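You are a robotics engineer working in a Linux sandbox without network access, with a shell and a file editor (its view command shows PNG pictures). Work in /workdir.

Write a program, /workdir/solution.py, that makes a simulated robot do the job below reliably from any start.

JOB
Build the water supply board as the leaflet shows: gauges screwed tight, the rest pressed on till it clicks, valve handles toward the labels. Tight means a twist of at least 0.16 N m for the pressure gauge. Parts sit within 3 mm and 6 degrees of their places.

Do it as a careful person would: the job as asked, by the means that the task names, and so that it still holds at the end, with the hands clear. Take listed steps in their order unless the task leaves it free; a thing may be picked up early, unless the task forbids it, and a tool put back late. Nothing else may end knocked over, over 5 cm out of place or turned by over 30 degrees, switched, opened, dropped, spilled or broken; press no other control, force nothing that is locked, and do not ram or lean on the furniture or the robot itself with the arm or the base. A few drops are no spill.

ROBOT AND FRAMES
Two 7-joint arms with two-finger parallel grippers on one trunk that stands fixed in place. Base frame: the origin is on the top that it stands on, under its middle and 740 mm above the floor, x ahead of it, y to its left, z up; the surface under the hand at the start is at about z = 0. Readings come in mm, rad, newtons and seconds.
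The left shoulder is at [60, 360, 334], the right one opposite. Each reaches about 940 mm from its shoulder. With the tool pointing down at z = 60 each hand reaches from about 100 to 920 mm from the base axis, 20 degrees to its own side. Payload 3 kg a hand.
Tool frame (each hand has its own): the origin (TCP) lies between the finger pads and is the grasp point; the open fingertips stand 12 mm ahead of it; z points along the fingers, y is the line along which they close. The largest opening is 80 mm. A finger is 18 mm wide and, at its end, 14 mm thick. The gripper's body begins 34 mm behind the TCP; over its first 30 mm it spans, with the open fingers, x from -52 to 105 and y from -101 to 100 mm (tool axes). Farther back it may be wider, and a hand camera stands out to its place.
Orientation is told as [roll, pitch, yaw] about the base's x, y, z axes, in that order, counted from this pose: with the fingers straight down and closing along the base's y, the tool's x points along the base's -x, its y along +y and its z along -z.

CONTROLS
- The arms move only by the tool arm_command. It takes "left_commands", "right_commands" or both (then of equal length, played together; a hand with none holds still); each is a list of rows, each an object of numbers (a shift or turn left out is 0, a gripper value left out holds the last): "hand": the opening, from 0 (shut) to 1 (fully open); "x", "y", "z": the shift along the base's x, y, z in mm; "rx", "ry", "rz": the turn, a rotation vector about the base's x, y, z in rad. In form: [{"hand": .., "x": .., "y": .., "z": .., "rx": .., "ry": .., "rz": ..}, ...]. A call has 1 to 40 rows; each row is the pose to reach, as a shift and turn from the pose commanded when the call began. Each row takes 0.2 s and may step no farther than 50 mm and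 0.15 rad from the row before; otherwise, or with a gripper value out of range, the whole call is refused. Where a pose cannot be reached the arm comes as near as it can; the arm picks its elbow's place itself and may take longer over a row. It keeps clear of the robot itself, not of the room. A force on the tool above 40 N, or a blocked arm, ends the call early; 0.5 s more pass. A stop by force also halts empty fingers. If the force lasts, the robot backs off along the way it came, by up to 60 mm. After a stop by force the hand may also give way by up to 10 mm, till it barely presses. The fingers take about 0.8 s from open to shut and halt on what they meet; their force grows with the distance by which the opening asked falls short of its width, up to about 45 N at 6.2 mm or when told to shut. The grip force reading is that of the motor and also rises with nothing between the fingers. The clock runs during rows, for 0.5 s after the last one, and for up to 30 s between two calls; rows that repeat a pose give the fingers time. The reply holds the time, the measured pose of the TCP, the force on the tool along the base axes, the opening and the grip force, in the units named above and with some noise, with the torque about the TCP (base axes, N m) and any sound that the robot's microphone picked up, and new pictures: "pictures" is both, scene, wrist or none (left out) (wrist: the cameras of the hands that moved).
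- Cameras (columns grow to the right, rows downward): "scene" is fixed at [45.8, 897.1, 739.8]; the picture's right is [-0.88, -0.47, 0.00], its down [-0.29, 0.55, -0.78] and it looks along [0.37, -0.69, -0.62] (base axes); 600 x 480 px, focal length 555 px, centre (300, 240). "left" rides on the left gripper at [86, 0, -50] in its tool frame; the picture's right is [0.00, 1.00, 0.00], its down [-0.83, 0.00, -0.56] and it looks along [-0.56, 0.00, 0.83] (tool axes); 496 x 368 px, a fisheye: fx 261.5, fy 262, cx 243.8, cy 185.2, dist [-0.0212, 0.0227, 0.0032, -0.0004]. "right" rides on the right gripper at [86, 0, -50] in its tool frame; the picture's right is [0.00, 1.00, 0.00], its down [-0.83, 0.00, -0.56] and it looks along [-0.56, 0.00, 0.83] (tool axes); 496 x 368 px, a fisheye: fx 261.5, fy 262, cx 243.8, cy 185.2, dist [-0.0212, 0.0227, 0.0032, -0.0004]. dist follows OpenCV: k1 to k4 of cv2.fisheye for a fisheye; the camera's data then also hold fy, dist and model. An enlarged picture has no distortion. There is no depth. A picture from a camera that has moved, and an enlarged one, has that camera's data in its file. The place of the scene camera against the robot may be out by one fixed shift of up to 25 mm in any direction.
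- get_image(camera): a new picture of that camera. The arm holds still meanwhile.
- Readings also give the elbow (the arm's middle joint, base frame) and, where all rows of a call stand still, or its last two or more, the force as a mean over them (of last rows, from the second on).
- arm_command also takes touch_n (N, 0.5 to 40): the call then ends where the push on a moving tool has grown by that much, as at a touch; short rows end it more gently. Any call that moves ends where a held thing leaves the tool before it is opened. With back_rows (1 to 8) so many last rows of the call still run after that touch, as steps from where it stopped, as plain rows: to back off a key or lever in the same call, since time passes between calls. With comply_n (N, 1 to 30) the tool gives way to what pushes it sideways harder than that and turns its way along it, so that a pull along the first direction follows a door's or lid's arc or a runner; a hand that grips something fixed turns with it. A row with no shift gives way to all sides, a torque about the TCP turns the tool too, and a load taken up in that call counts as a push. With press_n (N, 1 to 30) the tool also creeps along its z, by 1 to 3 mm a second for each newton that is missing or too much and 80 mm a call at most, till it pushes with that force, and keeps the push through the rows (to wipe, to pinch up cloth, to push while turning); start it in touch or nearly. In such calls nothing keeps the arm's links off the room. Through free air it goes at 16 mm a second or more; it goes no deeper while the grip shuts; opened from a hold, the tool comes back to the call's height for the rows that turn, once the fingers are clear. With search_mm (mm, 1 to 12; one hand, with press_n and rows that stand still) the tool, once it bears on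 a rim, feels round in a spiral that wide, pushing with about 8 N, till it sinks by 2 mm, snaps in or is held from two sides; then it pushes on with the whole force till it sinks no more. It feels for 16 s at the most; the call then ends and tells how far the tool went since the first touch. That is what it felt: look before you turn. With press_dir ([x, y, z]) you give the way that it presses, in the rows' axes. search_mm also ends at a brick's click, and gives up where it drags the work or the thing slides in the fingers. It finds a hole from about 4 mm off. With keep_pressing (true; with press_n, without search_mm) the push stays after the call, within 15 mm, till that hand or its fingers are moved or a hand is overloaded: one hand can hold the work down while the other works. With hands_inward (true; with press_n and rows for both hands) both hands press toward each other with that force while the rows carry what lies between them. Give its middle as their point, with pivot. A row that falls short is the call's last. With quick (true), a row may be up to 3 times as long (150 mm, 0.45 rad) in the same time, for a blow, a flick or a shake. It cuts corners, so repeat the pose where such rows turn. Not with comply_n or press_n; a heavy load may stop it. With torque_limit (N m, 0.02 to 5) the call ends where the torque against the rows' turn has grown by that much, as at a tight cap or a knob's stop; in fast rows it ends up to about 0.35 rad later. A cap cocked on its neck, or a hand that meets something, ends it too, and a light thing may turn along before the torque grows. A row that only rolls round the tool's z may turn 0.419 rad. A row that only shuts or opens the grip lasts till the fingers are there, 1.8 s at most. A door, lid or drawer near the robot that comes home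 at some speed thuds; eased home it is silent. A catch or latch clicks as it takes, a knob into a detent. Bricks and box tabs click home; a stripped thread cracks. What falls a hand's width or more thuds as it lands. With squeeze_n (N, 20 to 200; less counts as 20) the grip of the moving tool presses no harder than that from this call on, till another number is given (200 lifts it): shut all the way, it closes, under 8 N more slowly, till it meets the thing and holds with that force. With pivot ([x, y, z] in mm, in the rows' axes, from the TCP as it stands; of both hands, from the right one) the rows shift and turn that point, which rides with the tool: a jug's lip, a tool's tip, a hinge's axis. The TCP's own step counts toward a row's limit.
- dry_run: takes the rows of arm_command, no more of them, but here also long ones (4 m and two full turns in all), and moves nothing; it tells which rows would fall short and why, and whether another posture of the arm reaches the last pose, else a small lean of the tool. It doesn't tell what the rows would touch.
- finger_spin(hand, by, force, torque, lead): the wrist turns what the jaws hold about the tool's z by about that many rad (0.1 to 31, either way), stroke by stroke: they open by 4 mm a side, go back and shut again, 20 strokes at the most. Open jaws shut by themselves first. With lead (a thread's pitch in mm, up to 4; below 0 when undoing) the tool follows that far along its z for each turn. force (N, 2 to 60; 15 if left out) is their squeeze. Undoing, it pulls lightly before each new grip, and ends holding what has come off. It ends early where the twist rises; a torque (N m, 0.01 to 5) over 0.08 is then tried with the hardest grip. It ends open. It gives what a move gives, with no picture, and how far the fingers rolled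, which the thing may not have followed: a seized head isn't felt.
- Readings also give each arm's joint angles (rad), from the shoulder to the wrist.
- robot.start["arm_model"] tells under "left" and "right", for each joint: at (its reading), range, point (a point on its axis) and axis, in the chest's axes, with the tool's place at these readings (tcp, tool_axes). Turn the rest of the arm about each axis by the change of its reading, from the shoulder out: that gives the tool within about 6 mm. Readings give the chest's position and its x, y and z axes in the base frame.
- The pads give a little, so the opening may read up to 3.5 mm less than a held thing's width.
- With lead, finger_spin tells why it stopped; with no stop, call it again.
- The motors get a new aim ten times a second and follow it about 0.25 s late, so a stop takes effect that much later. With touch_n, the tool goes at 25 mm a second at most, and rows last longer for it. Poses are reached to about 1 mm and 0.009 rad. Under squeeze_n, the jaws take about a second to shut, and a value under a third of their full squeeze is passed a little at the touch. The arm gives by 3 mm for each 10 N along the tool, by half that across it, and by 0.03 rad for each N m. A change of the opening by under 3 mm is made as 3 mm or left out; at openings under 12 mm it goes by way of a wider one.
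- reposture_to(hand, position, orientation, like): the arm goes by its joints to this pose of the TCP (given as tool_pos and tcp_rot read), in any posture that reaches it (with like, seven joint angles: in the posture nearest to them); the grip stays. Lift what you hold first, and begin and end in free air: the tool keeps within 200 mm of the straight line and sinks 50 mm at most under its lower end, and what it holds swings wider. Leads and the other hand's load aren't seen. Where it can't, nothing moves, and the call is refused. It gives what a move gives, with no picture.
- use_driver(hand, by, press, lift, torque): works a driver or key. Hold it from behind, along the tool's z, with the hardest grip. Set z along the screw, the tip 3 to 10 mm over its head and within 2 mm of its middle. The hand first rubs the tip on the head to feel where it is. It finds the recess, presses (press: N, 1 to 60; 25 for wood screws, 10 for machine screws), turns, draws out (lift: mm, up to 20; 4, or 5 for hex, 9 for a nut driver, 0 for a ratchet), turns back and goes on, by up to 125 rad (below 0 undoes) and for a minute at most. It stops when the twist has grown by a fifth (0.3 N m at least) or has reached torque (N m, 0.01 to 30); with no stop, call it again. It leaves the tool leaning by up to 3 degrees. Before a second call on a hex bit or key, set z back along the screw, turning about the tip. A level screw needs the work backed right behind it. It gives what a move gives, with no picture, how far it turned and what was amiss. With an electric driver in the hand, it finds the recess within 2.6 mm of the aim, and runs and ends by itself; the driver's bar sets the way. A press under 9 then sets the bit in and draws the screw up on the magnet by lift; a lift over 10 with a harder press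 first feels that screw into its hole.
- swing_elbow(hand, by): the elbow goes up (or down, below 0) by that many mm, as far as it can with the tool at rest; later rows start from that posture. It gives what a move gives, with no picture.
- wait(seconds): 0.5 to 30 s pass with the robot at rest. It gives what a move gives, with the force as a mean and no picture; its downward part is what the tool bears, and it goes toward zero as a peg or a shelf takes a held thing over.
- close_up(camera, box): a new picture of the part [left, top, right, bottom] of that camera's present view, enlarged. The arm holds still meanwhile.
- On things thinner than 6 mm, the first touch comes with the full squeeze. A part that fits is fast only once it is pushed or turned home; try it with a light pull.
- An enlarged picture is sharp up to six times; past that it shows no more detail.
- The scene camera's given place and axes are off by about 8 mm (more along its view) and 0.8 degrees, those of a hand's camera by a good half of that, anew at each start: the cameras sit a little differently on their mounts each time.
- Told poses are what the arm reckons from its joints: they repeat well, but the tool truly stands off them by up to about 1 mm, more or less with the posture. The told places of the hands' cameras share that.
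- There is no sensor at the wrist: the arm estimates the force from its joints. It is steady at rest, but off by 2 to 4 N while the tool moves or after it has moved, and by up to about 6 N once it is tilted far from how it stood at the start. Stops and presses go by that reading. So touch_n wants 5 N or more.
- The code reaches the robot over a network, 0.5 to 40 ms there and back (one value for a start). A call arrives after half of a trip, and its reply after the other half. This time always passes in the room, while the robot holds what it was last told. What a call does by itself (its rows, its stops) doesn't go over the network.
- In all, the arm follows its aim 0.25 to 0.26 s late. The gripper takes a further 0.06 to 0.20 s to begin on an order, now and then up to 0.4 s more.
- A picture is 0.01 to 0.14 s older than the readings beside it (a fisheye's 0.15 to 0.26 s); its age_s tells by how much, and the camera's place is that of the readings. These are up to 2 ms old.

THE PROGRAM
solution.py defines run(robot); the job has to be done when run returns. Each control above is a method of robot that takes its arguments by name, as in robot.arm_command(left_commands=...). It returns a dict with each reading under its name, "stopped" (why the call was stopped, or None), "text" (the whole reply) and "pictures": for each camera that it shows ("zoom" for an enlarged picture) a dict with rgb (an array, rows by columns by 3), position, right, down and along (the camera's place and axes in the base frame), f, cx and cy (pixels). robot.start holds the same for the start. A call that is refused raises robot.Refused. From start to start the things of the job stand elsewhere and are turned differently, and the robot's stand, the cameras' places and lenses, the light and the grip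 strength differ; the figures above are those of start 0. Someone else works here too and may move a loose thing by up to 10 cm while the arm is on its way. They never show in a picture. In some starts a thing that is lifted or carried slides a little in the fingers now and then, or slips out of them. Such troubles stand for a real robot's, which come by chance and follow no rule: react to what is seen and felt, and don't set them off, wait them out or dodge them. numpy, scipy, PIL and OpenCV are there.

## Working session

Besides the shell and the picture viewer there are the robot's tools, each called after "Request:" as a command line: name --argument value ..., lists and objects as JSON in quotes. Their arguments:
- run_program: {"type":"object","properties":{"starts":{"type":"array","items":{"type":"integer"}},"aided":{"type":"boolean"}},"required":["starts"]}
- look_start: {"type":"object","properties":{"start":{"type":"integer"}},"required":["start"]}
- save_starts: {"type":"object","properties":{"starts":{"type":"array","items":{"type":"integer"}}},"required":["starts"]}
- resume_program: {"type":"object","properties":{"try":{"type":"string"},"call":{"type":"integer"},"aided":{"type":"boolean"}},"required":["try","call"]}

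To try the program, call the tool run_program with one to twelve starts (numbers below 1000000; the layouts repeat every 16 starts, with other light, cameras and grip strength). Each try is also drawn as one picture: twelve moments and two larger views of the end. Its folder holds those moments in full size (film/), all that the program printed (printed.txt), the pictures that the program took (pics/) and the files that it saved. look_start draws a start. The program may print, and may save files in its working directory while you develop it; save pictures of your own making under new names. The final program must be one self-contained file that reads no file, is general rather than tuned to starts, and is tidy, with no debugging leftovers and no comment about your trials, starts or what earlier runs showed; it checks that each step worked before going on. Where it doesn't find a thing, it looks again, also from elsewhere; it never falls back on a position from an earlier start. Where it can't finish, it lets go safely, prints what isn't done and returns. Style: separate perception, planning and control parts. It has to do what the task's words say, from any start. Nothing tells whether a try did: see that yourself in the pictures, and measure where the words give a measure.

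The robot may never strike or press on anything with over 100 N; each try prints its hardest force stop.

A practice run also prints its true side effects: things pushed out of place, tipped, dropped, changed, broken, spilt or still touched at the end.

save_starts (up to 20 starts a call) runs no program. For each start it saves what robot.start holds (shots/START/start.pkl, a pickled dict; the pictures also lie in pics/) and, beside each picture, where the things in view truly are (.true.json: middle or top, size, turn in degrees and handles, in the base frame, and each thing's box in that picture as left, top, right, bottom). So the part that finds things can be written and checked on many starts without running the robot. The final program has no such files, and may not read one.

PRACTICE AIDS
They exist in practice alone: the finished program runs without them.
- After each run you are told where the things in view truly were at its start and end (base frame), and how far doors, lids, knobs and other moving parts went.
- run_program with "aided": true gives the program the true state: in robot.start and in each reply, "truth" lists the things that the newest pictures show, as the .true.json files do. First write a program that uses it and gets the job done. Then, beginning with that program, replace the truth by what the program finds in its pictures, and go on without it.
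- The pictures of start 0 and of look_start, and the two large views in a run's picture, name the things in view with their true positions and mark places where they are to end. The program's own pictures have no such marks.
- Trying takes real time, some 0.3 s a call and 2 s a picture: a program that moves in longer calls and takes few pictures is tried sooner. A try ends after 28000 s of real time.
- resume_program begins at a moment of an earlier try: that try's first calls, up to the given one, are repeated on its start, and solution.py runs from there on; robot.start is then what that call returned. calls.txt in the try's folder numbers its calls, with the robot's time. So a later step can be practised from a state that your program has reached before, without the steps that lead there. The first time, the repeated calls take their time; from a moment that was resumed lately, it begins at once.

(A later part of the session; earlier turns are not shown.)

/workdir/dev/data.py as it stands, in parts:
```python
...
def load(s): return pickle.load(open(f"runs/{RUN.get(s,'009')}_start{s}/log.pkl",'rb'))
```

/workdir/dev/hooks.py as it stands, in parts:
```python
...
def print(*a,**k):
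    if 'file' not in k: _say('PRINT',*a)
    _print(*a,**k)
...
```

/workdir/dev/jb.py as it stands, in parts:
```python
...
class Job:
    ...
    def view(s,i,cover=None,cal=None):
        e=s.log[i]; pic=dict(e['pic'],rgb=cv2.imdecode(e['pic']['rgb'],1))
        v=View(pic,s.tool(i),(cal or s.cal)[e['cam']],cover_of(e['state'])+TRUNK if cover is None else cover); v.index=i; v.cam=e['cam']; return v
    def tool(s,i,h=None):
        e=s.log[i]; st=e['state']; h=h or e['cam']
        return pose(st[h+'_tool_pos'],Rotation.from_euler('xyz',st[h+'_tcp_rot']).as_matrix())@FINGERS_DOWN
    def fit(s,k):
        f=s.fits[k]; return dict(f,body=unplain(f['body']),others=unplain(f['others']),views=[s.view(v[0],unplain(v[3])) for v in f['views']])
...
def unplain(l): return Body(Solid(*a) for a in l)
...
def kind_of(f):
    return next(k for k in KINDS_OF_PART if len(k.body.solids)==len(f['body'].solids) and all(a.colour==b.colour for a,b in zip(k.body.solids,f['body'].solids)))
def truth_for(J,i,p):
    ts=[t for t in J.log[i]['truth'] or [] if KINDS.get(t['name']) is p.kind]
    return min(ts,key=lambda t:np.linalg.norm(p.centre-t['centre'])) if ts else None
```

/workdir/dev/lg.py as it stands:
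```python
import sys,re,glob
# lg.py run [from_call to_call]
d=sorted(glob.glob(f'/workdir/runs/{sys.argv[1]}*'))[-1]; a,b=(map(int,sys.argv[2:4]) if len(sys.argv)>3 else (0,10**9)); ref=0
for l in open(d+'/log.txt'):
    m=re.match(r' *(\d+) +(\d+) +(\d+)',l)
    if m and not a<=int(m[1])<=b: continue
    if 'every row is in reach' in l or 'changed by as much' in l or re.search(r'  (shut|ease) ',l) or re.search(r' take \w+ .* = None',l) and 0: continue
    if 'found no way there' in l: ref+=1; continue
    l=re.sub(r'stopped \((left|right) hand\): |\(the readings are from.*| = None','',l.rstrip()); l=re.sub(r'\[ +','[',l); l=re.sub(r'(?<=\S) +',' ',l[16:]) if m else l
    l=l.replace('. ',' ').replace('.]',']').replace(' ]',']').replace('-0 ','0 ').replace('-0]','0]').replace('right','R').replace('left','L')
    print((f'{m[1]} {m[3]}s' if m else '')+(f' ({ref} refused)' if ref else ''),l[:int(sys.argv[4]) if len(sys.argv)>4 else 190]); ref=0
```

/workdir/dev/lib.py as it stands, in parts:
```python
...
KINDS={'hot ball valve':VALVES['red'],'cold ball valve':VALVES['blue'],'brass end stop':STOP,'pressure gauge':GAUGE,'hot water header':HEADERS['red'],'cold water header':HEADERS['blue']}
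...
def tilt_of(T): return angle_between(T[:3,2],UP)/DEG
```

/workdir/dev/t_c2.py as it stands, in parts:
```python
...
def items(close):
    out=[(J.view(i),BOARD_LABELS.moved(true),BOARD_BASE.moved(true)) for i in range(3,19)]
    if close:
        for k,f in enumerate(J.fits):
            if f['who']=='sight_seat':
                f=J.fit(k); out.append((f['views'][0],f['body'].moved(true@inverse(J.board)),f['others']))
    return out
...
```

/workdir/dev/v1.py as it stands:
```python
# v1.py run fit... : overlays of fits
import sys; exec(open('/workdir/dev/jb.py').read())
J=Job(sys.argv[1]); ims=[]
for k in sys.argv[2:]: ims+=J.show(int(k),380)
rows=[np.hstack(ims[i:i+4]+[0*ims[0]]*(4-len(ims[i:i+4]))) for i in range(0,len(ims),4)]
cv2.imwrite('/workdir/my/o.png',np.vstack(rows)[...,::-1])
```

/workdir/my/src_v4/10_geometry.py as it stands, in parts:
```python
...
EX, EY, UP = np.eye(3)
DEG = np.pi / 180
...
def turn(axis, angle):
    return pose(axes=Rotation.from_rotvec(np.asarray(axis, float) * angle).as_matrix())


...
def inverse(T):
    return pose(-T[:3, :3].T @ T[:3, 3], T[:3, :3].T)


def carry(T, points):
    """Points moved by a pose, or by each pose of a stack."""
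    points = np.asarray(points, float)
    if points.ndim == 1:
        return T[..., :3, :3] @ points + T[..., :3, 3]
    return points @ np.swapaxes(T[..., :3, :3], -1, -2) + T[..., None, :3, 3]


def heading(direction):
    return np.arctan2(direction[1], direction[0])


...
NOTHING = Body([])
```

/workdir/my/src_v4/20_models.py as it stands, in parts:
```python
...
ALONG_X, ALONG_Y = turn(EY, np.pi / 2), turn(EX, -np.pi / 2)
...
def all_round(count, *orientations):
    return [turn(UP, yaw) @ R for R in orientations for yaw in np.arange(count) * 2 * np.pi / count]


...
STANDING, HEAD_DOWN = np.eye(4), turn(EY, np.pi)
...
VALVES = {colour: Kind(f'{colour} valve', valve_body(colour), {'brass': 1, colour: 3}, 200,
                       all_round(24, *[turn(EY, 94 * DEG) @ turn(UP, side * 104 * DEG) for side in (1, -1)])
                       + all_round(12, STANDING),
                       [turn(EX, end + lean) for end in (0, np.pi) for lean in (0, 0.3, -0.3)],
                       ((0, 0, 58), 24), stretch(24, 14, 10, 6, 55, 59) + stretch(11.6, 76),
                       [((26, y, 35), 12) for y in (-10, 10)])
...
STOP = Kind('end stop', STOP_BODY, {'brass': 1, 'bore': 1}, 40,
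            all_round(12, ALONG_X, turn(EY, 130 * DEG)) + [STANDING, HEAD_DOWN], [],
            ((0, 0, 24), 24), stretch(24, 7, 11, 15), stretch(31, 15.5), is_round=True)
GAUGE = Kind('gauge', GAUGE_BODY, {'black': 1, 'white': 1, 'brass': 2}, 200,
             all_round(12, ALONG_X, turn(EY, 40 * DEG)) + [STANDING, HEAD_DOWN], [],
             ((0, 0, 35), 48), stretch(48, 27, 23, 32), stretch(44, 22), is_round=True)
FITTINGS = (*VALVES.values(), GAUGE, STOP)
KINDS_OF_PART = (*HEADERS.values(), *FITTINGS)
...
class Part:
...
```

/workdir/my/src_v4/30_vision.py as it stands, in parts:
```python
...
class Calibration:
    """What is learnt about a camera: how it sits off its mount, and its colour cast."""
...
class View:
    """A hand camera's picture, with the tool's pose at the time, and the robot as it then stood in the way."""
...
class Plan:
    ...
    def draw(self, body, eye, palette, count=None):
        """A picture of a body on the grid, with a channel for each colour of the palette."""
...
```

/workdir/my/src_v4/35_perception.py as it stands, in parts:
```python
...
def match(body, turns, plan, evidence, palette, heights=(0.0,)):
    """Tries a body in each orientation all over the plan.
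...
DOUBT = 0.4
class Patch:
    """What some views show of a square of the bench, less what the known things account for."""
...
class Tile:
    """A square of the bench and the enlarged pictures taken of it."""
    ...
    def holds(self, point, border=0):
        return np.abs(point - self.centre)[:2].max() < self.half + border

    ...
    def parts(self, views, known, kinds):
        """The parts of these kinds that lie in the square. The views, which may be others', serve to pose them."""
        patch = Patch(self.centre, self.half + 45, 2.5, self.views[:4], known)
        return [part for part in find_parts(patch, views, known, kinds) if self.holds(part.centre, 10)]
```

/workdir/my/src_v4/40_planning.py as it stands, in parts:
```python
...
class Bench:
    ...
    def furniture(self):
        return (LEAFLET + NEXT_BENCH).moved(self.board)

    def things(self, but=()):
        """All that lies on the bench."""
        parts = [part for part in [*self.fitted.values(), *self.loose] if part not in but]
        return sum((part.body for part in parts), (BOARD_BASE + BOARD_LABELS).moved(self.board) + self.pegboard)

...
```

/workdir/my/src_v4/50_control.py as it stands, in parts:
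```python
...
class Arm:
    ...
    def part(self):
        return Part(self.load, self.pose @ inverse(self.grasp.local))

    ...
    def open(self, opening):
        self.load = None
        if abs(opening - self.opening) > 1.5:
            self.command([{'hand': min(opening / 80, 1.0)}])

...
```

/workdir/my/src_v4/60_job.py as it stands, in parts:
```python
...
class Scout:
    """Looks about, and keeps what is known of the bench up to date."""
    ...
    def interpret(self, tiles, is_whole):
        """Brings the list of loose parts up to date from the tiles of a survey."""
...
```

```bash
cd /workdir && export OMP_NUM_THREADS=1 OPENBLAS_NUM_THREADS=1; cat > dev/cases.py <<'EOF'
exec(open('/workdir/dev/jb.py').read())
import re
BY={k.name:k for k in KINDS_OF_PART}
def truths(J,ix):
    out=[]
    for i in ix:
        for t in J.log[i]['truth'] or []:
            if t['name'] in KINDS and not any(o[0] is KINDS[t['name']] and np.linalg.norm(o[1]-t['centre'])<6 for o in out): out.append((KINDS[t['name']],np.array(t['centre']),t['tilt']))
    return out
def snap_at(J,n): return max([k for k,s in enumerate(J.snaps) if s['n']<=n] or [0])
def views_of(J,ix,bench):
    V=[J.view(i) for i in ix]
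    for v in V: v.cover=v.cover+bench.furniture()
    return V
def examines(J):
    L=open(J.dir+'/log.txt').read().split('\n')
    for a,l in enumerate(L):
        m=re.match(r' *(\d+) .* examine <(.*) (\[.*\]) t(\d+)> \w+$',l)
        if m:
            end=next(int(x.split()[0]) for x in L[a+1:] if re.search(r' = <|examine .* !!',x)); n=int(m[1])
            ix=[i for i,e in enumerate(J.log) if n<e['n']<=end]
            if ix: yield n,BY[m[2]],np.array(eval(m[3]),float),ix
class FakeCrew: pass
def run_survey(J,k):
    S=J.surveys[k]; ix=[i for _,t in S['tiles'] for i in t]; n=J.log[ix[0]]['n']; bench=J.bench(snap_at(J,n))
    whole=len(S['tiles'])>12; bench.loose=[] if k==0 else [p for p in bench.loose if p.kind in FITTINGS]
    if k==0: bench.fitted={}; bench.pegboard=NOTHING
    V=dict(zip(ix,views_of(J,ix,bench))); tiles=[]
    half=105 if np.abs(S['tiles'][0][0]-S['tiles'][1][0]).max()>190 else 85
    for c,t in S['tiles']: T=Tile(c,half,NOTHING); T.views=[V[i] for i in t]; tiles.append(T)
    crew=FakeCrew(); crew.bench=bench; Scout(crew).interpret(tiles,whole); return bench,ix
def run_examine(J,n,kind,c,ix):
    bench=J.bench(snap_at(J,n)); tile=Tile(c,kind.radius+45,NOTHING); tile.views=views_of(J,ix,bench)
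    kinds=FITTINGS if kind in FITTINGS else [kind]; tr=truths(J,ix)
    bench.loose=[p for p in bench.loose if not (p.kind in kinds and tile.holds(p.centre)) and not (p.kind is kind and kind not in FITTINGS)]
    return tile,tile.parts(tile.views,bench.things(),kinds),kinds
EOF
cat > dev/t_q5.py <<'EOF'
# features of all candidates, true and false
import sys; exec(open('/workdir/dev/cases.py').read())
STOP.least_score=12; GAUGE.least_score=100
for k in VALVES.values(): k.least_score=120
GAUGE.rests=all_round(12, ALONG_X, turn(EY, 50 * DEG)) + [STANDING, HEAD_DOWN]
ROWS=[]; CUR={}
def conf(self,part):
    palette=tuple(part.kind.colours); counts,sums=np.full(len(palette),1e-3),np.zeros(len(palette))
    for eye,ev in zip(self.eyes,self.evidence):
        pic=np.stack([ev[c] for c in palette],-1); m=self.plan.draw(part.body,eye,palette)*(pic!=0); counts+=m.sum((0,1)); sums+=(m*(pic+DOUBT)).sum((0,1))
    d=min([np.linalg.norm(c-part.centre) for k,c,t in CUR['truth'] if k is part.kind]+[999])
    ROWS.append(dict(run=CUR['run'],case=CUR['case'],kind=part.kind.name,c=part.centre,tilt=tilt_of(part.pose),cert=part.certainty,d=d,score=CUR['score'],old=bool(_c(self,part)),
        area=dict(zip(palette,counts*self.plan.step**2/len(self.eyes))),share=dict(zip(palette,sums/counts))))
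    return d<10
_c=Patch.confirms; Patch.confirms=conf
_s=Patch.search
def search(self,kind,turns):
    r=_s(self,kind,turns)
    if turns is kind.rests and sys._getframe(1).f_code.co_name=='find_parts': CUR['score']=r[0][0]
    return r
Patch.search=search
for run in sys.argv[2:]:
    J=Job(run); CUR['run']=run; t0=time.time()
    def known(n): return [(BY[a],Part(BY[a],T).centre,0) for a,T in J.snaps[snap_at(J,n)]['loose']]*(not J.log[5]['truth'])+[(STOP,np.array([319,115,16]),180)]*(run=='030_start13')
    ix=[i for _,t in J.surveys[0]['tiles'] for i in t]; CUR['truth']=truths(J,ix)+known(0); CUR['case']='s0'
    if run=='030_start13': CUR['truth']+=[(BY[a],Part(BY[a],T).centre,0) for a,T in pickle.load(open('my/inv13.pkl','rb'))[:-1]]
    run_survey(J,0); seen=[]
    for n,kind,c,ix in examines(J):
        if sum(np.linalg.norm(c-o)<5 for o in seen)>1: continue
        seen.append(c); CUR['truth']=truths(J,ix)+known(n); CUR['case']=n; run_examine(J,n,kind,c,ix)
    print(run,len(ROWS),round(time.time()-t0),flush=True); pickle.dump(ROWS,open(sys.argv[1],'wb'))
EOF
(python dev/t_q5.py my/ra.pkl 030_start{13,12,11,2,0,6} > my/a.txt 2>&1 &); python dev/t_q5.py my/rb.pkl 030_start{7,8,9,10,14,15} > my/b.txt 2>&1 &
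sleep 5; python dev/lg.py 030_start15 0 100000 190 | grep -A28 -m1 "fit blue valve on stub 3" | cut -c1-200
```

```text
739 1624s   fit blue valve on stub 3 of the blue header
739 1624s    fetch blue valve on stub 3 of the blue header
739 1627s     examine <blue valve [465, 283, 24] t94> L
748 1640s     = <blue valve [465, 284, 24] t94> err[1.2 0.7 0] tilt 94/94 c0.75
748 1640s     pick_up
754 1646s      recheck L <blue valve [465, 284, 24] t94> err[0.1 1.5 0.1] tilt 94/94 #86 s0.74 d[-1.3 0.9 0] r[0 0 -1]
756 1649s       feel L [451.6 294.9 41.7]t16 = 0.67 at [451.5 295.4 42.2] F[1.5 0.5 -0.7] w23.8
757 1650s      take L <blue valve [464, 284, 24] t94> side w12+12 at[27.8 13 35] m6.9 at [451.6 295.5 42.1] F[1.3 0.5 -0.9] w11.9
758 1652s     hand_over L
769 1715s      check_grip L R = ( True) side w12+12 at[30.3 13.2 34.9] m6.9 err[0.2 -0.6 0.4] tilt 45/45 #87 s0.76 d[-2.2 -1.1 -0.9] r[0 0.1 0.1]
771 1725s       feel R [404.4 -368.1 174.2]t45 = 0.46 at [404.1 -368.2 174.5] F[-3.8 -0.2 2.1] w35.7
772 1727s      take R <blue valve [411, -352, 163] t45> UP w24+12 at[0 0 58] m8.2 at [404.1 -368.4 174.3] F[-3.8 1 2] w23.2
782 1743s    set_on R blue valve on stub 3 of the blue header
783 1744s      check_grip R = ( True) UP w24+12 at[0.3 0 58.1] m8.2 err[0.1 0.8 0.8] tilt 0/1 turn -88.0 #88 s0.90 d[0.3 0.4 -0.1] r[0 0 -5.4]
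783 1745s     sight_seat R blue valve on stub 3 of the blue header = [274.1 -126.9 72.7]t0 off[0 0.3 0] #89 s0.52 d[0 0.3 0] r[0 0 0]
785 1746s      check_grip R = ( True) UP w24+12 at[0.5 0 58.1] m8.2 err[0.5 1.7 0.2] tilt 1/0 turn -82.0 #90 s0.93 d[0.2 0.4 0] r[0.1 0 -4.3]
785 1747s     sight_seat R blue valve on stub 3 of the blue header = [274.3 -127.2 72.7]t0 off[0.2 -0.1 0] #91 s0.54 d[0.2 -0.1 0] r[0 0 0]
787 1749s      check_grip R = ( True) UP w24+12 at[0.6 0 57.9] m8.2 err[0.7 1.2 0.3] tilt 0/1 turn -78.0 #92 s0.96 d[0.1 0.1 0.2] r[0 0 -0.1]
787 1749s     sight_seat R blue valve on stub 3 of the blue header = [274.5 -127.1 72.7]t0 off[0.4 0 0] #93 s0.54 d[0.4 0 0] r[0 0 0]
790 1754s     feel R [273.9 -127.1 128.5]t0 = 3.59 at [274.3 -127.1 132.1] F[-2 -1.4 0.5] w23.2
791 1757s     [arm_command] heard: snap
791 1757s    press R 22 2 at [274.1 -127.3 130.7] F[-7.1 -4 20.9] w23.2
795 1761s    inspect R blue valve on stub 3 of the blue header = ([274.5 -127.4 72.7]t0 [274.8 -127.1 73.1]t0) err[0.6 1.7 0.6] tilt 0/0 turn -78.0 #96 s0.74 d[0.4 -0.8 -9.6] r[0 0 11]
795 1761s    straighten R blue valve on stub 3 of the blue header [274.5 -127.4 72.7]t0 0.19
797 1763s      feel R [274.5 -127.4 130.7]t0 = 0.74 at [274.7 -127.8 130.1] F[-4.2 0 1.5] w36.0
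798 1765s     take R <blue valve [267, -127, 112] t0> UP w24+12 at[0 0 58] m8.2 at [274.5 -127.3 130.2] F[-5.9 2.2 1.2] w23.2
799 1767s      [arm_command] stopped: stopped in row 7 (R hand): the torque grew by the amount asked; the commanded pose is now the measured one
799 1767s     twist R -0.19 0.40 at [274.6 -127.1 130.2] F[-2.8 -0.3 2.7] w23.2
802 1770s    inspect R blue valve on stub 3 of the blue header = ([274.6 -127.3 72.7]t0 [274.8 -126.9 72.9]t0) err[0.7 1.7 0.6] tilt 0/0 turn -78.0 #99 s0.75 d[0.3 -0.7 -9.6] r[0 0 11.8]Traceback (most recent call last):
  File "/workdir/dev/lg.py", line 11, in <module>
    print((f'{m[1]} {m[3]}s' if m else '')+(f' ({ref} refused)' if ref else ''),l[:int(sys.argv[4]) if len(sys.argv)>4 else 190]); ref=0
    ~~~~~^^^^^^^^^^^^^^^^^^^^^^^^^^^^^^^^^^^^^^^^^^^^^^^^^^^^^^^^^^^^^^^^^^^^^^^^^^^^^^^^^^^^^^^^^^^^^^^^^^^^^^^^^^^^^^^^^^^^^^^^
BrokenPipeError: [Errno 32] Broken pipe
```

```bash
cd /workdir && export OMP_NUM_THREADS=1 OPENBLAS_NUM_THREADS=1; python dev/v1.py 030_start15 88 90 92 96; for r in 0 2 6 7 8 9 10 11 12 13 14 15; do python dev/lg.py 030_start$r 0 100000 220 2>/dev/null | grep -B8 "inspect . .* valve" | grep "check_grip\|inspect" | awk -v r=$r '/check_grip/{match($0,/ m[0-9.]+ /); m=substr($0,RSTART,RLENGTH); match($0,/turn [-0-9.]+/); t=substr($0,RSTART+5,RLENGTH-5); match($0,/r\[.*\]$/); s=s" ("t" "substr($0,RSTART,RLENGTH)")"} /inspect/&&s{match($0,/turn [-0-9.]+/); t=substr($0,RSTART+5,RLENGTH-5); match($0,/r\[.*\]$/); print r,$4,m,s,"=>",t,substr($0,RSTART,RLENGTH); s=""}'; done | cut -c1-150
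```

```text
0 L  m8.2   ( r[0.1 -0.1 -0.1] tilt 45/45 #61 s0.83 d[1.2 0.4 -0.4] r[0 -0.3 0.3]) (-87.0 r[0.2 0.5 0.2] tilt 0/1 turn -87.0 #62 s0.87 d[-0.3 -0.1 -1]
0 R  m9.7   (-90.0 r[1.3 -0.3 0.2] tilt 0/1 turn -90.0 #72 s0.89 d[0.1 0 0] r[0 0 0.2]) => -90.0 r[-0.2 0.3 0.7] tilt 0/0 turn -90.0 #76 s0.95 d[0 -0.
2 R  m9.5   ( r[0.1 -0.1 0.5] tilt 37/38 #62 s0.74 d[-0.3 -0.5 0.5] r[0.7 1.1 -1.7]) (-90.0 r[0.6 0.9 -0.2] tilt 0/1 turn -90.0 #63 s0.84 d[-0.1 0.4 -
2 L  m8.2   (-85.0 r[2.2 1 1.5] tilt 0/3 turn -85.0 #73 s0.89 d[3.9 0.6 -5.2] r[0 0 4.6]) (-90.0 r[3.1 0.2 1.7] tilt 0/3 turn -90.0 #75 s0.88 d[0.1 0 
2 L  m9.7   ( r[0.7 0.2 0.7] tilt 47/46 #81 s0.66 d[0.4 -0.6 -0.7] r[-2.2 -0.8 -0.8]) (-89.0 r[-0.1 0.4 -0.5] tilt 0/1 turn -89.0 #82 s0.81 d[-1 0.7 -
2 L  m9.8   (-88.0 r[0.4 0.1 0.4] tilt 4/1 turn -88.0 #92 s0.89 d[0.8 0 -1] r[1 -3.7 3.6]) (-91.0 r[0.7 -0.5 0.3] tilt 0/3 turn -91.0 #94 s0.85 d[0 -0
2 L  m8.7   (-90.0 r[0.6 -0.3 -0.3] tilt 0/1 turn -90.0 #103 s0.84 d[-0.2 -0.6 -2.6] r[0 0 2.2]) (-92.0 r[0 -0.6 -0.4] tilt 0/1 turn -92.0 #105 s0.84 
6 L  m9.8   ( r[0 -0.3 0.5] tilt 60/61 #57 s0.89 d[0.3 0 -0.8] r[1.9 1.1 1.2]) (-90.0 r[1 -0.6 -1.4] tilt 0/0 turn -90.0 #58 s0.88 d[0 0.1 -1.4] r[0 0
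6 R  m10.0   (-87.0 r[0.3 0.6 -1.3] tilt 0/0 turn -87.0 #68 s0.92 d[2.1 0 -1.6] r[0 0 2.9]) (-90.0 r[0.4 0.1 -1.7] tilt 0/0 turn -90.0 #70 s0.92 d[0 0
6 R  m8.3   (-93.0 r[-1.5 -1.6 -3.3] tilt 0/0 turn -93.0 #79 s0.85 d[-0.6 -0.5 -0.9] r[0 0 3]) (-97.0 r[-1.8 -0.5 -3.3] tilt 0/1 turn -97.0 #81 s0.85 
6 L  m9.7   ( r[0.3 0.3 -0.2] tilt 78/78 #87 s0.86 d[0.5 -0.1 -0.5] r[1.1 1.8 0.4]) (-90.0 r[1.2 -0.5 0.1] tilt 0/0 turn -90.0 #88 s0.86 d[0.1 0 -1.5]
6 L  m9.8   (-91.0 r[0.2 -0.3 0.1] tilt 0/0 turn -91.0 #98 s0.86 d[-0.3 0 -1] r[0 0 -0.4]) => -91.0 r[0.2 -1.5 0.2] tilt 0/0 turn -91.0 #102 s0.83 d[-
7 L  m9.7   ( r[0 -0.2 0.2] tilt 70/69 #73 s0.79 d[0.2 -0.2 -0.2] r[-1.3 -2.3 -0.9]) (-90.0 r[0.2 -0.2 -0.2] tilt 0/0 turn -90.0 #74 s0.89 d[0 0.1 -0.
7 R  m9.7   (-90.0 r[1.8 0.5 -1.6] tilt 0/0 turn -90.0 #86 s0.86 d[2.1 1.2 -2.2] r[0 0 0.3]) (-91.0 r[1.9 0.2 -2.3] tilt 0/0 turn -91.0 #88 s0.89 d[0.
7 R  m9.5   (-90.0 r[-0.2 -0.8 -0.2] tilt 0/0 turn -90.0 #98 s0.81 d[-0.6 -0.6 0.5] r[0 0 0.4]) => -91.0 r[-0.3 -0.5 0.5] tilt 0/0 turn -91.0 #102 s0.
7 L  m8.2   (-88.0 r[-2.4 -1.1 -4.6] tilt 0/0 turn -88.0 #107 s0.86 d[-0.1 0 -0.2] r[0 0 -0.3]) => -87.0 r[1.1 0.3 0.5] tilt 0/0 turn -87.0 #111 s0.73
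7 R  m9.7   (-90.0 r[1.1 0.2 -2.7] tilt 0/0 turn -90.0 #116 s0.86 d[1.1 0.6 -1.5] r[0 0 -0.4]) => -90.0 r[-0.6 0.1 0.5] tilt 0/0 turn -90.0 #120 s0.88
8 R  m9.7   ( r[0.2 -0.6 -0.1] tilt 74/73 #69 s0.77 d[1.1 -1.3 -1.5] r[4 0.9 0.4]) (-91.0 r[0.5 0 -0.8] tilt 0/1 turn -91.0 #70 s0.85 d[0.2 0 0.1] r[0
8 R  m9.7   (-91.0 r[0.5 -0.5 -0.9] tilt 0/0 turn -91.0 #80 s0.89 d[0.9 0.6 -1.2] r[0 0 -0.3]) => -90.0 r[-0.7 0 0] tilt 0/0 turn -90.0 #84 s0.95 d[0.
8 L  m8.8   (-87.0 r[0.1 -0.6 -0.7] tilt 0/0 turn -87.0 #87 s0.86 d[-0.1 -1.6 -0.6] r[0 0 2.8]) (-90.0 r[-0.3 -0.7 -0.7] tilt 0/0 turn -90.0 #89 s0.85
8 L  m9.5   ( r[0.1 -0.2 0.4] tilt 37/37 #95 s0.80 d[-0.3 -0.3 0.9] r[0 1.8 2.3]) (-91.0 r[-0.2 -0.5 0.7] tilt 0/0 turn -91.0 #96 s0.85 d[-0.7 -0.4 -0
8 L  m9.5   (-90.0 r[0.4 -0.4 -0.9] tilt 0/1 turn -90.0 #106 s0.72 d[0.4 -0.3 -5.8] r[0 0 1.8]) (-92.0 r[0.9 -1 -0.9] tilt 0/1 turn -92.0 #108 s0.69 d
9 L  m9.7   (-90.0 r[0.8 0.1 -1] tilt 0/1 turn -90.0 #66 s0.85 d[0.2 0.2 -0.6] r[0 0 0]) => -90.0 r[-0.8 0.2 0.2] tilt 0/0 turn -90.0 #70 s0.95 d[0 0 
9 L  m9.7   (-89.0 r[0.6 0.9 -0.6] tilt 5/3 turn -89.0 #75 s0.91 d[1 0.5 -1.4] r[2.6 -4.4 1.3]) (-91.0 r[1 0.9 -0.8] tilt 0/2 turn -91.0 #77 s0.90 d[-
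9 R  m9.8   ( r[-0.6 -0.2 0] tilt 35/35 #86 s0.89 d[0 -0.4 -0.2] r[-0.6 -1.1 1.8]) (-90.0 r[0.2 0.8 0.2] tilt 0/0 turn -90.0 #87 s0.90 d[-0.6 0.4 -0.7
9 L  m9.8   (-89.0 r[0.4 0.4 -0.6] tilt 0/0 turn -89.0 #97 s0.76 d[0.5 0 -0.5] r[0 0 3.4]) (-93.0 r[1.8 1.1 -2.3] tilt 0/0 turn -93.0 #99 s0.78 d[1.3 
9 L  m8.3   (-93.0 r[0.2 1.3 -0.8] tilt 0/1 turn -93.0 #109 s0.93 d[-0.3 0.7 -0.6] r[0 0 -4.1]) (-89.0 r[0.1 0.8 -1.5] tilt 0/1 turn -89.0 #111 s0.93 
10 R  m8.2   (-88.0 r[0.2 0.5 0.3] tilt 0/0 turn -88.0 #72 s0.87 d[0 0.2 -0.2] r[0 0 -3.5]) (-84.0 r[1.2 1.1 0.4] tilt 0/0 turn -84.0 #74 s0.85 d[0.1 
10 R  m9.7   (-90.0 r[0.6 0.2 -0.6] tilt 0/1 turn -90.0 #89 s0.84 d[0.4 -0.1 -1.3] r[0 0 -0.3]) => -90.0 r[-0.9 0.6 0.9] tilt 0/0 turn -90.0 #93 s0.91
10 R  m9.3   (-90.0 r[-0.7 -0.9 0] tilt 0/1 turn -90.0 #96 s0.81 d[-0.4 -0.3 0.1] r[0 0 -0.3]) => -90.0 r[0 -0.9 0.9] tilt 0/0 turn -90.0 #100 s0.90 d
10 L  m9.8   (-91.0 r[0.2 0 -0.3] tilt 0/2 turn -91.0 #103 s0.85 d[0.2 0 -1.2] r[0 0 2]) => -93.0 r[-0.7 0.1 -0.1] tilt 0/0 turn -93.0 #107 s0.87 d[-0
10 L  m8.2   ( r[-0.8 0.3 -0.3] tilt 45/46 #112 s0.84 d[-0.1 0.2 -1] r[-0.1 2.4 4.2]) (-89.0 r[-0.4 -0.2 -0.1] tilt 0/2 turn -89.0 #113 s0.88 d[-1 0.3
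11 L  m9.5   (-90.0 r[0.8 0 -0.5] tilt 0/1 turn -90.0 #71 s0.81 d[0.1 0.1 -5.4] r[0 0 -0.4]) (-89.0 r[0.6 -0.3 -0.6] tilt 0/1 turn -89.0 #73 s0.81 d[0
11 R  m9.7   ( r[-0.8 -0.2 0.1] tilt 70/70 #79 s0.76 d[0 0 0.1] r[1.3 -2.3 0.9]) (-91.0 r[0 -0.6 0.1] tilt 0/0 turn -91.0 #80 s0.90 d[-0.4 -0.1 0.1] r
11 L  m9.7   ( r[1.3 -0.2 0.6] tilt 45/45 #89 s0.76 d[0.3 0.7 0.8] r[0 3 3]) (-90.0 r[-0.9 0.9 -0.1] tilt 0/1 turn -90.0 #90 s0.87 d[-1.5 1.1 -0.1] r[
11 R  m9.7   ( r[0.6 -0.5 0.8] tilt 28/29 #99 s0.86 d[-0.1 0 2.3] r[-0.7 -1.3 2.6]) (-91.0 r[0 -0.4 0.9] tilt 0/1 turn -91.0 #100 s0.90 d[-0.2 0 -0.1]
11 R  m9.7   (-88.0 r[-0.3 -0.8 0.5] tilt 0/0 turn -88.0 #110 s0.82 d[-0.2 -0.2 -5.8] r[0 0 3.1]) (-91.0 r[-0.3 -0.5 0.3] tilt 0/0 turn -91.0 #112 s0.
12 L  m9.7   ( r[-0.6 -0.8 0.1] tilt 45/45 #56 s0.75 d[-0.8 -0.6 0.7] r[0 0.8 0.8]) (-90.0 r[-0.7 -1.1 0.2] tilt 0/0 turn -90.0 #57 s0.90 d[-0.6 -0.4 
12 R  m8.3   (-88.0 r[0.3 -0.2 0.6] tilt 0/1 turn -88.0 #67 s0.95 d[0.1 -0.4 0.4] r[0 0 2.9]) (-91.0 r[0.5 -0.6 0.2] tilt 0/1 turn -91.0 #69 s0.91 d[0
12 R  m8.2   ( r[-0.2 -0.6 0.6] tilt 70/70 #75 s0.84 d[-0.7 -0.9 -0.5] r[-0.1 0.2 0.7]) (-88.0 r[-0.6 -0.6 -1.3] tilt 0/1 turn -88.0 #76 s0.93 d[-0.2 
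12 R  m9.7   (-90.0 r[2.2 -0.3 -2.3] tilt 0/0 turn -90.0 #86 s0.79 d[1.7 -0.8 -2.8] r[0 0 1.1]) (-91.0 r[1.3 -0.9 -2.5] tilt 0/0 turn -91.0 #88 s0.78 
12 R  m9.7   (-90.0 r[1.6 0.6 -1.3] tilt 0/0 turn -90.0 #95 s0.84 d[1 0.9 -1.9] r[0 0 -0.8]) => -90.0 r[-0.4 0.6 0.8] tilt 0/0 turn -90.0 #99 s0.88 d[
13 L  m9.5   ( r[0 2.1 2.8]) ( r[0 0 -0.5]) =>  r[0 0 0.4]
13 L  m10.0   ( r[0 0 0.1]) =>  r[0 0 0.3]
13 R  m8.5   ( r[0 -0.2 -0.1]) ( r[0 0 -0.6]) =>  r[0 0 1.2]
13 L  m9.2   ( r[0 0 2.9]) ( r[0 0 0.8]) =>  r[0 0 -1.7]
13 L  m9.8   ( r[1.2 -4.3 0.7]) ( r[0 0 -0.1]) =>  r[0 0 0]
14 L  m9.7   ( r[0.6 0.1 0.5] tilt 70/70 #64 s0.73 d[-0.1 0.1 0.1] r[0 2.1 0.8]) (-90.0 r[-0.7 -0.3 -0.2] tilt 0/0 turn -90.0 #65 s0.91 d[-0.7 -0.3 -0
14 L  m9.5   ( r[0.6 1.1 0.1] tilt 62/64 #74 s0.79 d[-0.2 -0.5 1.1] r[0.4 0.7 0.4]) (-91.0 r[-0.3 -0.7 0.2] tilt 0/2 turn -91.0 #75 s0.93 d[-0.9 -0.6 
14 L  m10.0   ( r[0.5 -0.2 -0.8] tilt 80/79 #84 s0.74 d[0.2 -0.6 -0.2] r[-2.7 -2.4 -0.5]) (-90.0 r[-0.9 -0.2 -0.5] tilt 0/1 turn -90.0 #85 s0.87 d[-1.
14 L  m9.5   (-89.0 r[-0.1 0.3 -1.7] tilt 0/0 turn -89.0 #95 s0.77 d[-0.2 0.3 -1.3] r[0 0 0.6]) => -90.0 r[-0.5 1.1 0.5] tilt 0/0 turn -90.0 #99 s0.78
14 L  m9.7   (-91.0 r[1.3 -0.7 -2.7] tilt 0/0 turn -91.0 #104 s0.75 d[1.6 -0.9 -3.6] r[0 0 0.1]) (-91.0 r[2.1 -0.6 -3.5] tilt 0/0 turn -91.0 #106 s0.7
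15 R  m10.0   ( r[0 -0.3 -0.2] tilt 45/44 #58 s0.76 d[-0.5 -1.2 -0.5] r[2.2 1.3 -2.5]) (-90.0 r[-0.1 -0.1 1.1] tilt 0/1 turn -90.0 #59 s0.88 d[-1.5 0.
15 L  m8.2   ( r[0.7 0 -0.1] tilt 45/45 #68 s0.82 d[-0.4 1.2 -0.5] r[0 -0.3 0.3]) (-87.0 r[1.5 0.9 0.9] tilt 0/1 turn -87.0 #69 s0.85 d[0.6 0.2 0.6] r
15 L  m9.7   (-91.0 r[0.6 -0.3 0.6] tilt 0/4 turn -91.0 #81 s0.84 d[-0.3 -0.2 0.1] r[0 0 -0.4]) => -90.0 r[-0.2 0 0.6] tilt 0/0 turn -90.0 #85 s0.73 d
15 R  m8.2   (-82.0 r[0.5 1.7 0.2] tilt 1/0 turn -82.0 #90 s0.93 d[0.2 0.4 0] r[0.1 0 -4.3]) (-78.0 r[0.7 1.2 0.3] tilt 0/1 turn -78.0 #92 s0.96 d[0.1
15 L  m9.3   (-92.0 r[2.3 -3.4 -4.4] tilt 0/1 turn -92.0 #196 s0.78 d[0.1 -0.2 -0.3] r[0 0 0.2]) => -92.0 r[0.5 0.6 0.6] tilt 0/0 turn -92.0 #200 s0.8
```

View /workdir/my/o.png

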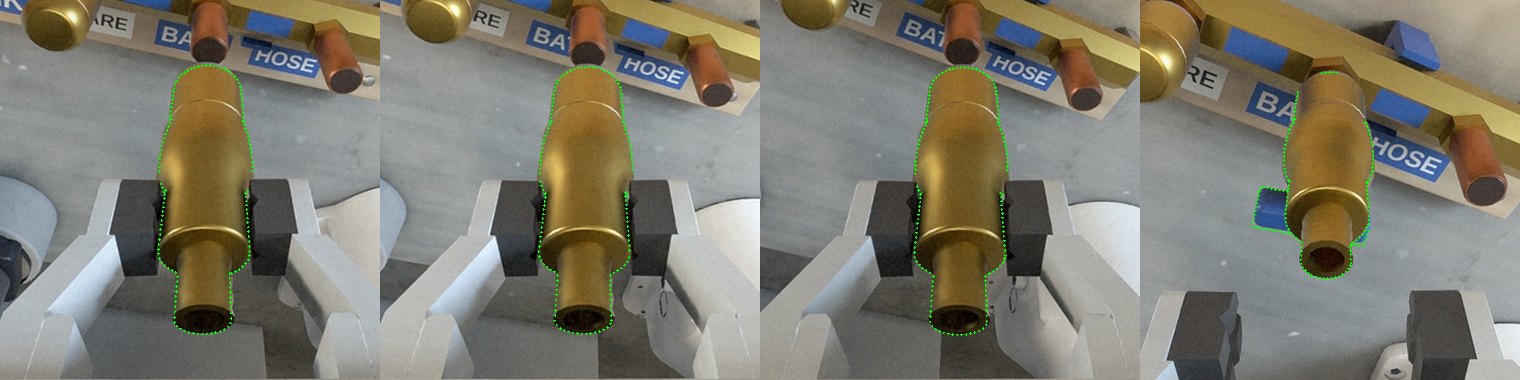

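```bash
cd /workdir && export OMP_NUM_THREADS=1 OPENBLAS_NUM_THREADS=1; cat my/a.txt my/b.txt; cat > dev/t_q6.py <<'EOF'
# extract the valve fits with truth into a small file
import sys; exec(open('/workdir/dev/jb.py').read())
out=[]
for run in sys.argv[1:]:
    J=Job(run)
    for k,f in enumerate(J.fits):
        if f['who'] not in('held','inspect'): continue
        F=J.fit(k); kind=kind_of(F); p=Part(kind,f['T1']); t=truth_for(J,F['views'][0].index,p)
        if t is None or np.linalg.norm(p.centre-t['centre'])>25: continue
        vs=[dict(pic=J.log[v[0]]['pic'],tool=J.tool(v[0]),offset=v[1],cast=v[2],cover=v[3]) for v in f['views']]
        out.append(dict(run=run,k=k,who=f['who'],kind=kind.name,T=f['T'],T1=f['T1'],score=f['score'],tool=f.get('tool'),others=f['others'],views=vs,truth=t))
pickle.dump(out,open('my/held_%s.pkl'%sys.argv[1],'wb')); print(len(out))
EOF
python dev/t_q6.py 030_start{0,2,6,7}; python dev/t_q6.py 030_start{8,9,10,11};  python dev/t_q6.py 030_start{12,14,15}; ls -la my/held*
```

```text
275
268
242
-rw-r--r-- 1 agent agent 95415825 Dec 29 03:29 my/held_030_start0.pkl
-rw-r--r-- 1 agent agent 81261065 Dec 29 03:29 my/held_030_start12.pkl
-rw-r--r-- 1 agent agent 91448629 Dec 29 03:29 my/held_030_start8.pkl
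```

```bash
cd /workdir && export OMP_NUM_THREADS=1 OPENBLAS_NUM_THREADS=1; cat > dev/held.py <<'EOF'
exec(open('/workdir/dev/jb.py').read())
BY={k.name:k for k in KINDS_OF_PART}
def held_cases(test=lambda c:True):
    for f in sorted(glob.glob('/workdir/my/held_*.pkl')):
        for c in pickle.load(open(f,'rb')):
            if test(c):
                c['V']=[View(dict(v['pic'],rgb=cv2.imdecode(v['pic']['rgb'],1)),v['tool'],Calibration(v['offset'],v['cast']),unplain(v['cover'])) for v in c['views']]
                c['K']=BY[c['kind']]; c['O']=unplain(c['others']); yield c
def yaw_err(c,T): return (heading(T[:3,0])/DEG-(c['truth']['yaw']-90)+180)%360-180
def side_of(c): 
    e=carry(inverse(c['T1']),c['V'][0].eye); return abs(heading(e))/DEG
EOF
cat > dev/t_q7.py <<'EOF'
exec(open('/workdir/dev/held.py').read())
R=[]
for c in held_cases(lambda c:'valve' in c['kind'] and c['truth']['tilt']<8 and len(c['views'])==1):
    if c['who']=='inspect' and c['score']<max([0]+[r[5] for r in R[-1:] if r[0]=='inspect' and r[6]==c['views'][0]['pic']['index']]): continue
    if R and c['who']=='inspect' and R[-1][6]==c['views'][0]['pic']['index']: R.pop()
    R.append((c['who'],side_of(c),yaw_err(c,c['T1']),yaw_err(c,c['T']),c['run']+' #%d'%c['k'],c['score'],c['views'][0]['pic']['index']))
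for who in ('held','inspect'):
    for a,b in ((0,10),(10,25),(25,40),(40,55),(55,85),(85,115),(115,140),(140,181)):
        e=np.array([r[2] for r in R if r[0]==who and a<=r[1]<b])
        if len(e): print(who,a,b,'n',len(e),'rms %.1f'%np.sqrt((e**2).mean()),'max %.1f'%np.abs(e).max(),[(r[4][9:],round(r[2],1)) for r in R if r[0]==who and a<=r[1]<b and abs(r[2])>2.3][:5])
EOF
python dev/t_q7.py; cat my/a.txt my/b.txt
```

```text
held 0 10 n 6 rms 0.9 max 1.5 []
held 10 25 n 6 rms 1.8 max 2.9 [('9 #97', np.float64(2.5)), ('10 #103', np.float64(2.9))]
held 25 40 n 27 rms 0.8 max 1.9 []
held 40 55 n 9 rms 1.0 max 1.8 []
held 55 85 n 3 rms 1.5 max 2.0 []
held 85 115 n 2 rms 0.3 max 0.4 []
held 115 140 n 2 rms 2.0 max 2.1 []
held 140 181 n 21 rms 5.6 max 12.3 [('0 #62', np.float64(-3.4)), ('6 #77', np.float64(3.5)), ('6 #79', np.float64(6.2)), ('7 #105', np.float64(-2.9)), ('7 #107', np.float64(-2.6))]
inspect 0 10 n 5 rms 0.4 max 0.7 []
inspect 10 25 n 38 rms 1.2 max 1.7 []
inspect 25 40 n 31 rms 0.8 max 1.5 []
inspect 40 55 n 11 rms 0.7 max 1.3 []
inspect 55 85 n 2 rms 0.7 max 0.8 []
inspect 85 115 n 2 rms 1.9 max 2.4 [('2 #129', np.float64(-2.4))]
inspect 115 140 n 9 rms 2.0 max 2.6 [('2 #108', np.float64(-2.6)), ('2 #117', np.float64(-2.6))]
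inspect 140 181 n 21 rms 0.8 max 2.0 []
```

```bash
cd /workdir && export OMP_NUM_THREADS=1 OPENBLAS_NUM_THREADS=1; cat > dev/t_q8.py <<'EOF'
exec(open('/workdir/dev/held.py').read())
from collections import defaultdict
R=defaultdict(list)
for c in held_cases(lambda c:c['who']=='held'):
    p=Part(c['K'],c['T1']); e=np.linalg.norm(p.centre-c['truth']['centre']); dt=abs(tilt_of(p.pose)-c['truth']['tilt'])
    R[c['kind'].split()[-1],len(c['V'])].append((c['score'],e,dt,c['run'][9:]+'#%d'%c['k']))
for k,r in R.items():
    s=np.array([x[0] for x in r]); print(k,len(r),'score p0/p5/p50',np.percentile(s,(0,5,50)).round(2),'odd',[(x[3],round(x[0],2),round(float(x[1]),1),round(float(x[2]))) for x in r if (x[0]<0.55 or x[2]>5) and not x[3].startswith('0#8') and not x[3].startswith('0#9') and not x[3].startswith('0#10')][:14])
EOF
python dev/t_q8.py; cat my/a.txt my/b.txt; grep -c "push_home .* valve" runs/030*/log.txt | tr '\n' ' '; grep -c "push_home" runs/030*/log.txt | cut -d: -f2 | tr '\n' ' '; grep -c " shove" runs/030*/log.txt | cut -d: -f2 | tr '\n' ' '
```

```text
('stop', 1) 48 score p0/p5/p50 [0.6  0.76 0.95] odd []
('header', 1) 24 score p0/p5/p50 [0.56 0.58 0.7 ] odd []
('stop', 2) 33 score p0/p5/p50 [0.6  0.6  0.68] odd [('11#43', np.float64(0.68), 0.9, 5)]
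('gauge', 1) 31 score p0/p5/p50 [0.48 0.52 0.65] odd [('0#52', np.float64(0.48), 1.1, 0), ('10#51', np.float64(0.5), 0.2, 0), ('11#61', np.float64(0.54), 1.0, 0)]
('valve', 2) 53 score p0/p5/p50 [0.17 0.67 0.77] odd [('0#78', np.float64(0.17), 6.7, 4)]
('valve', 1) 114 score p0/p5/p50 [0.32 0.34 0.84] odd [('0#79', np.float64(0.32), 11.2, 14), ('7#113', np.float64(0.69), 6.1, 15), ('8#1', np.float64(0.51), 3.8, 1), ('9#72', np.float64(0.71), 6.0, 9)]
('gauge', 2) 2 score p0/p5/p50 [0.64 0.64 0.65] odd []
030_start13 47 123
runs/030_start0/log.txt:1 runs/030_start10/log.txt:3 runs/030_start11/log.txt:3 runs/030_start12/log.txt:2 runs/030_start13/log.txt:3 runs/030_start14/log.txt:3 runs/030_start15/log.txt:2 runs/030_start2/log.txt:2 runs/030_start6/log.txt:2 runs/030_start7/log.txt:2 runs/030_start8/log.txt:3 runs/030_start9/log.txt:3 2 8 5 5 5 4 4 3 3 6 5 5 0 0 0 0 0 0 0 0 0 0 0 0 
```

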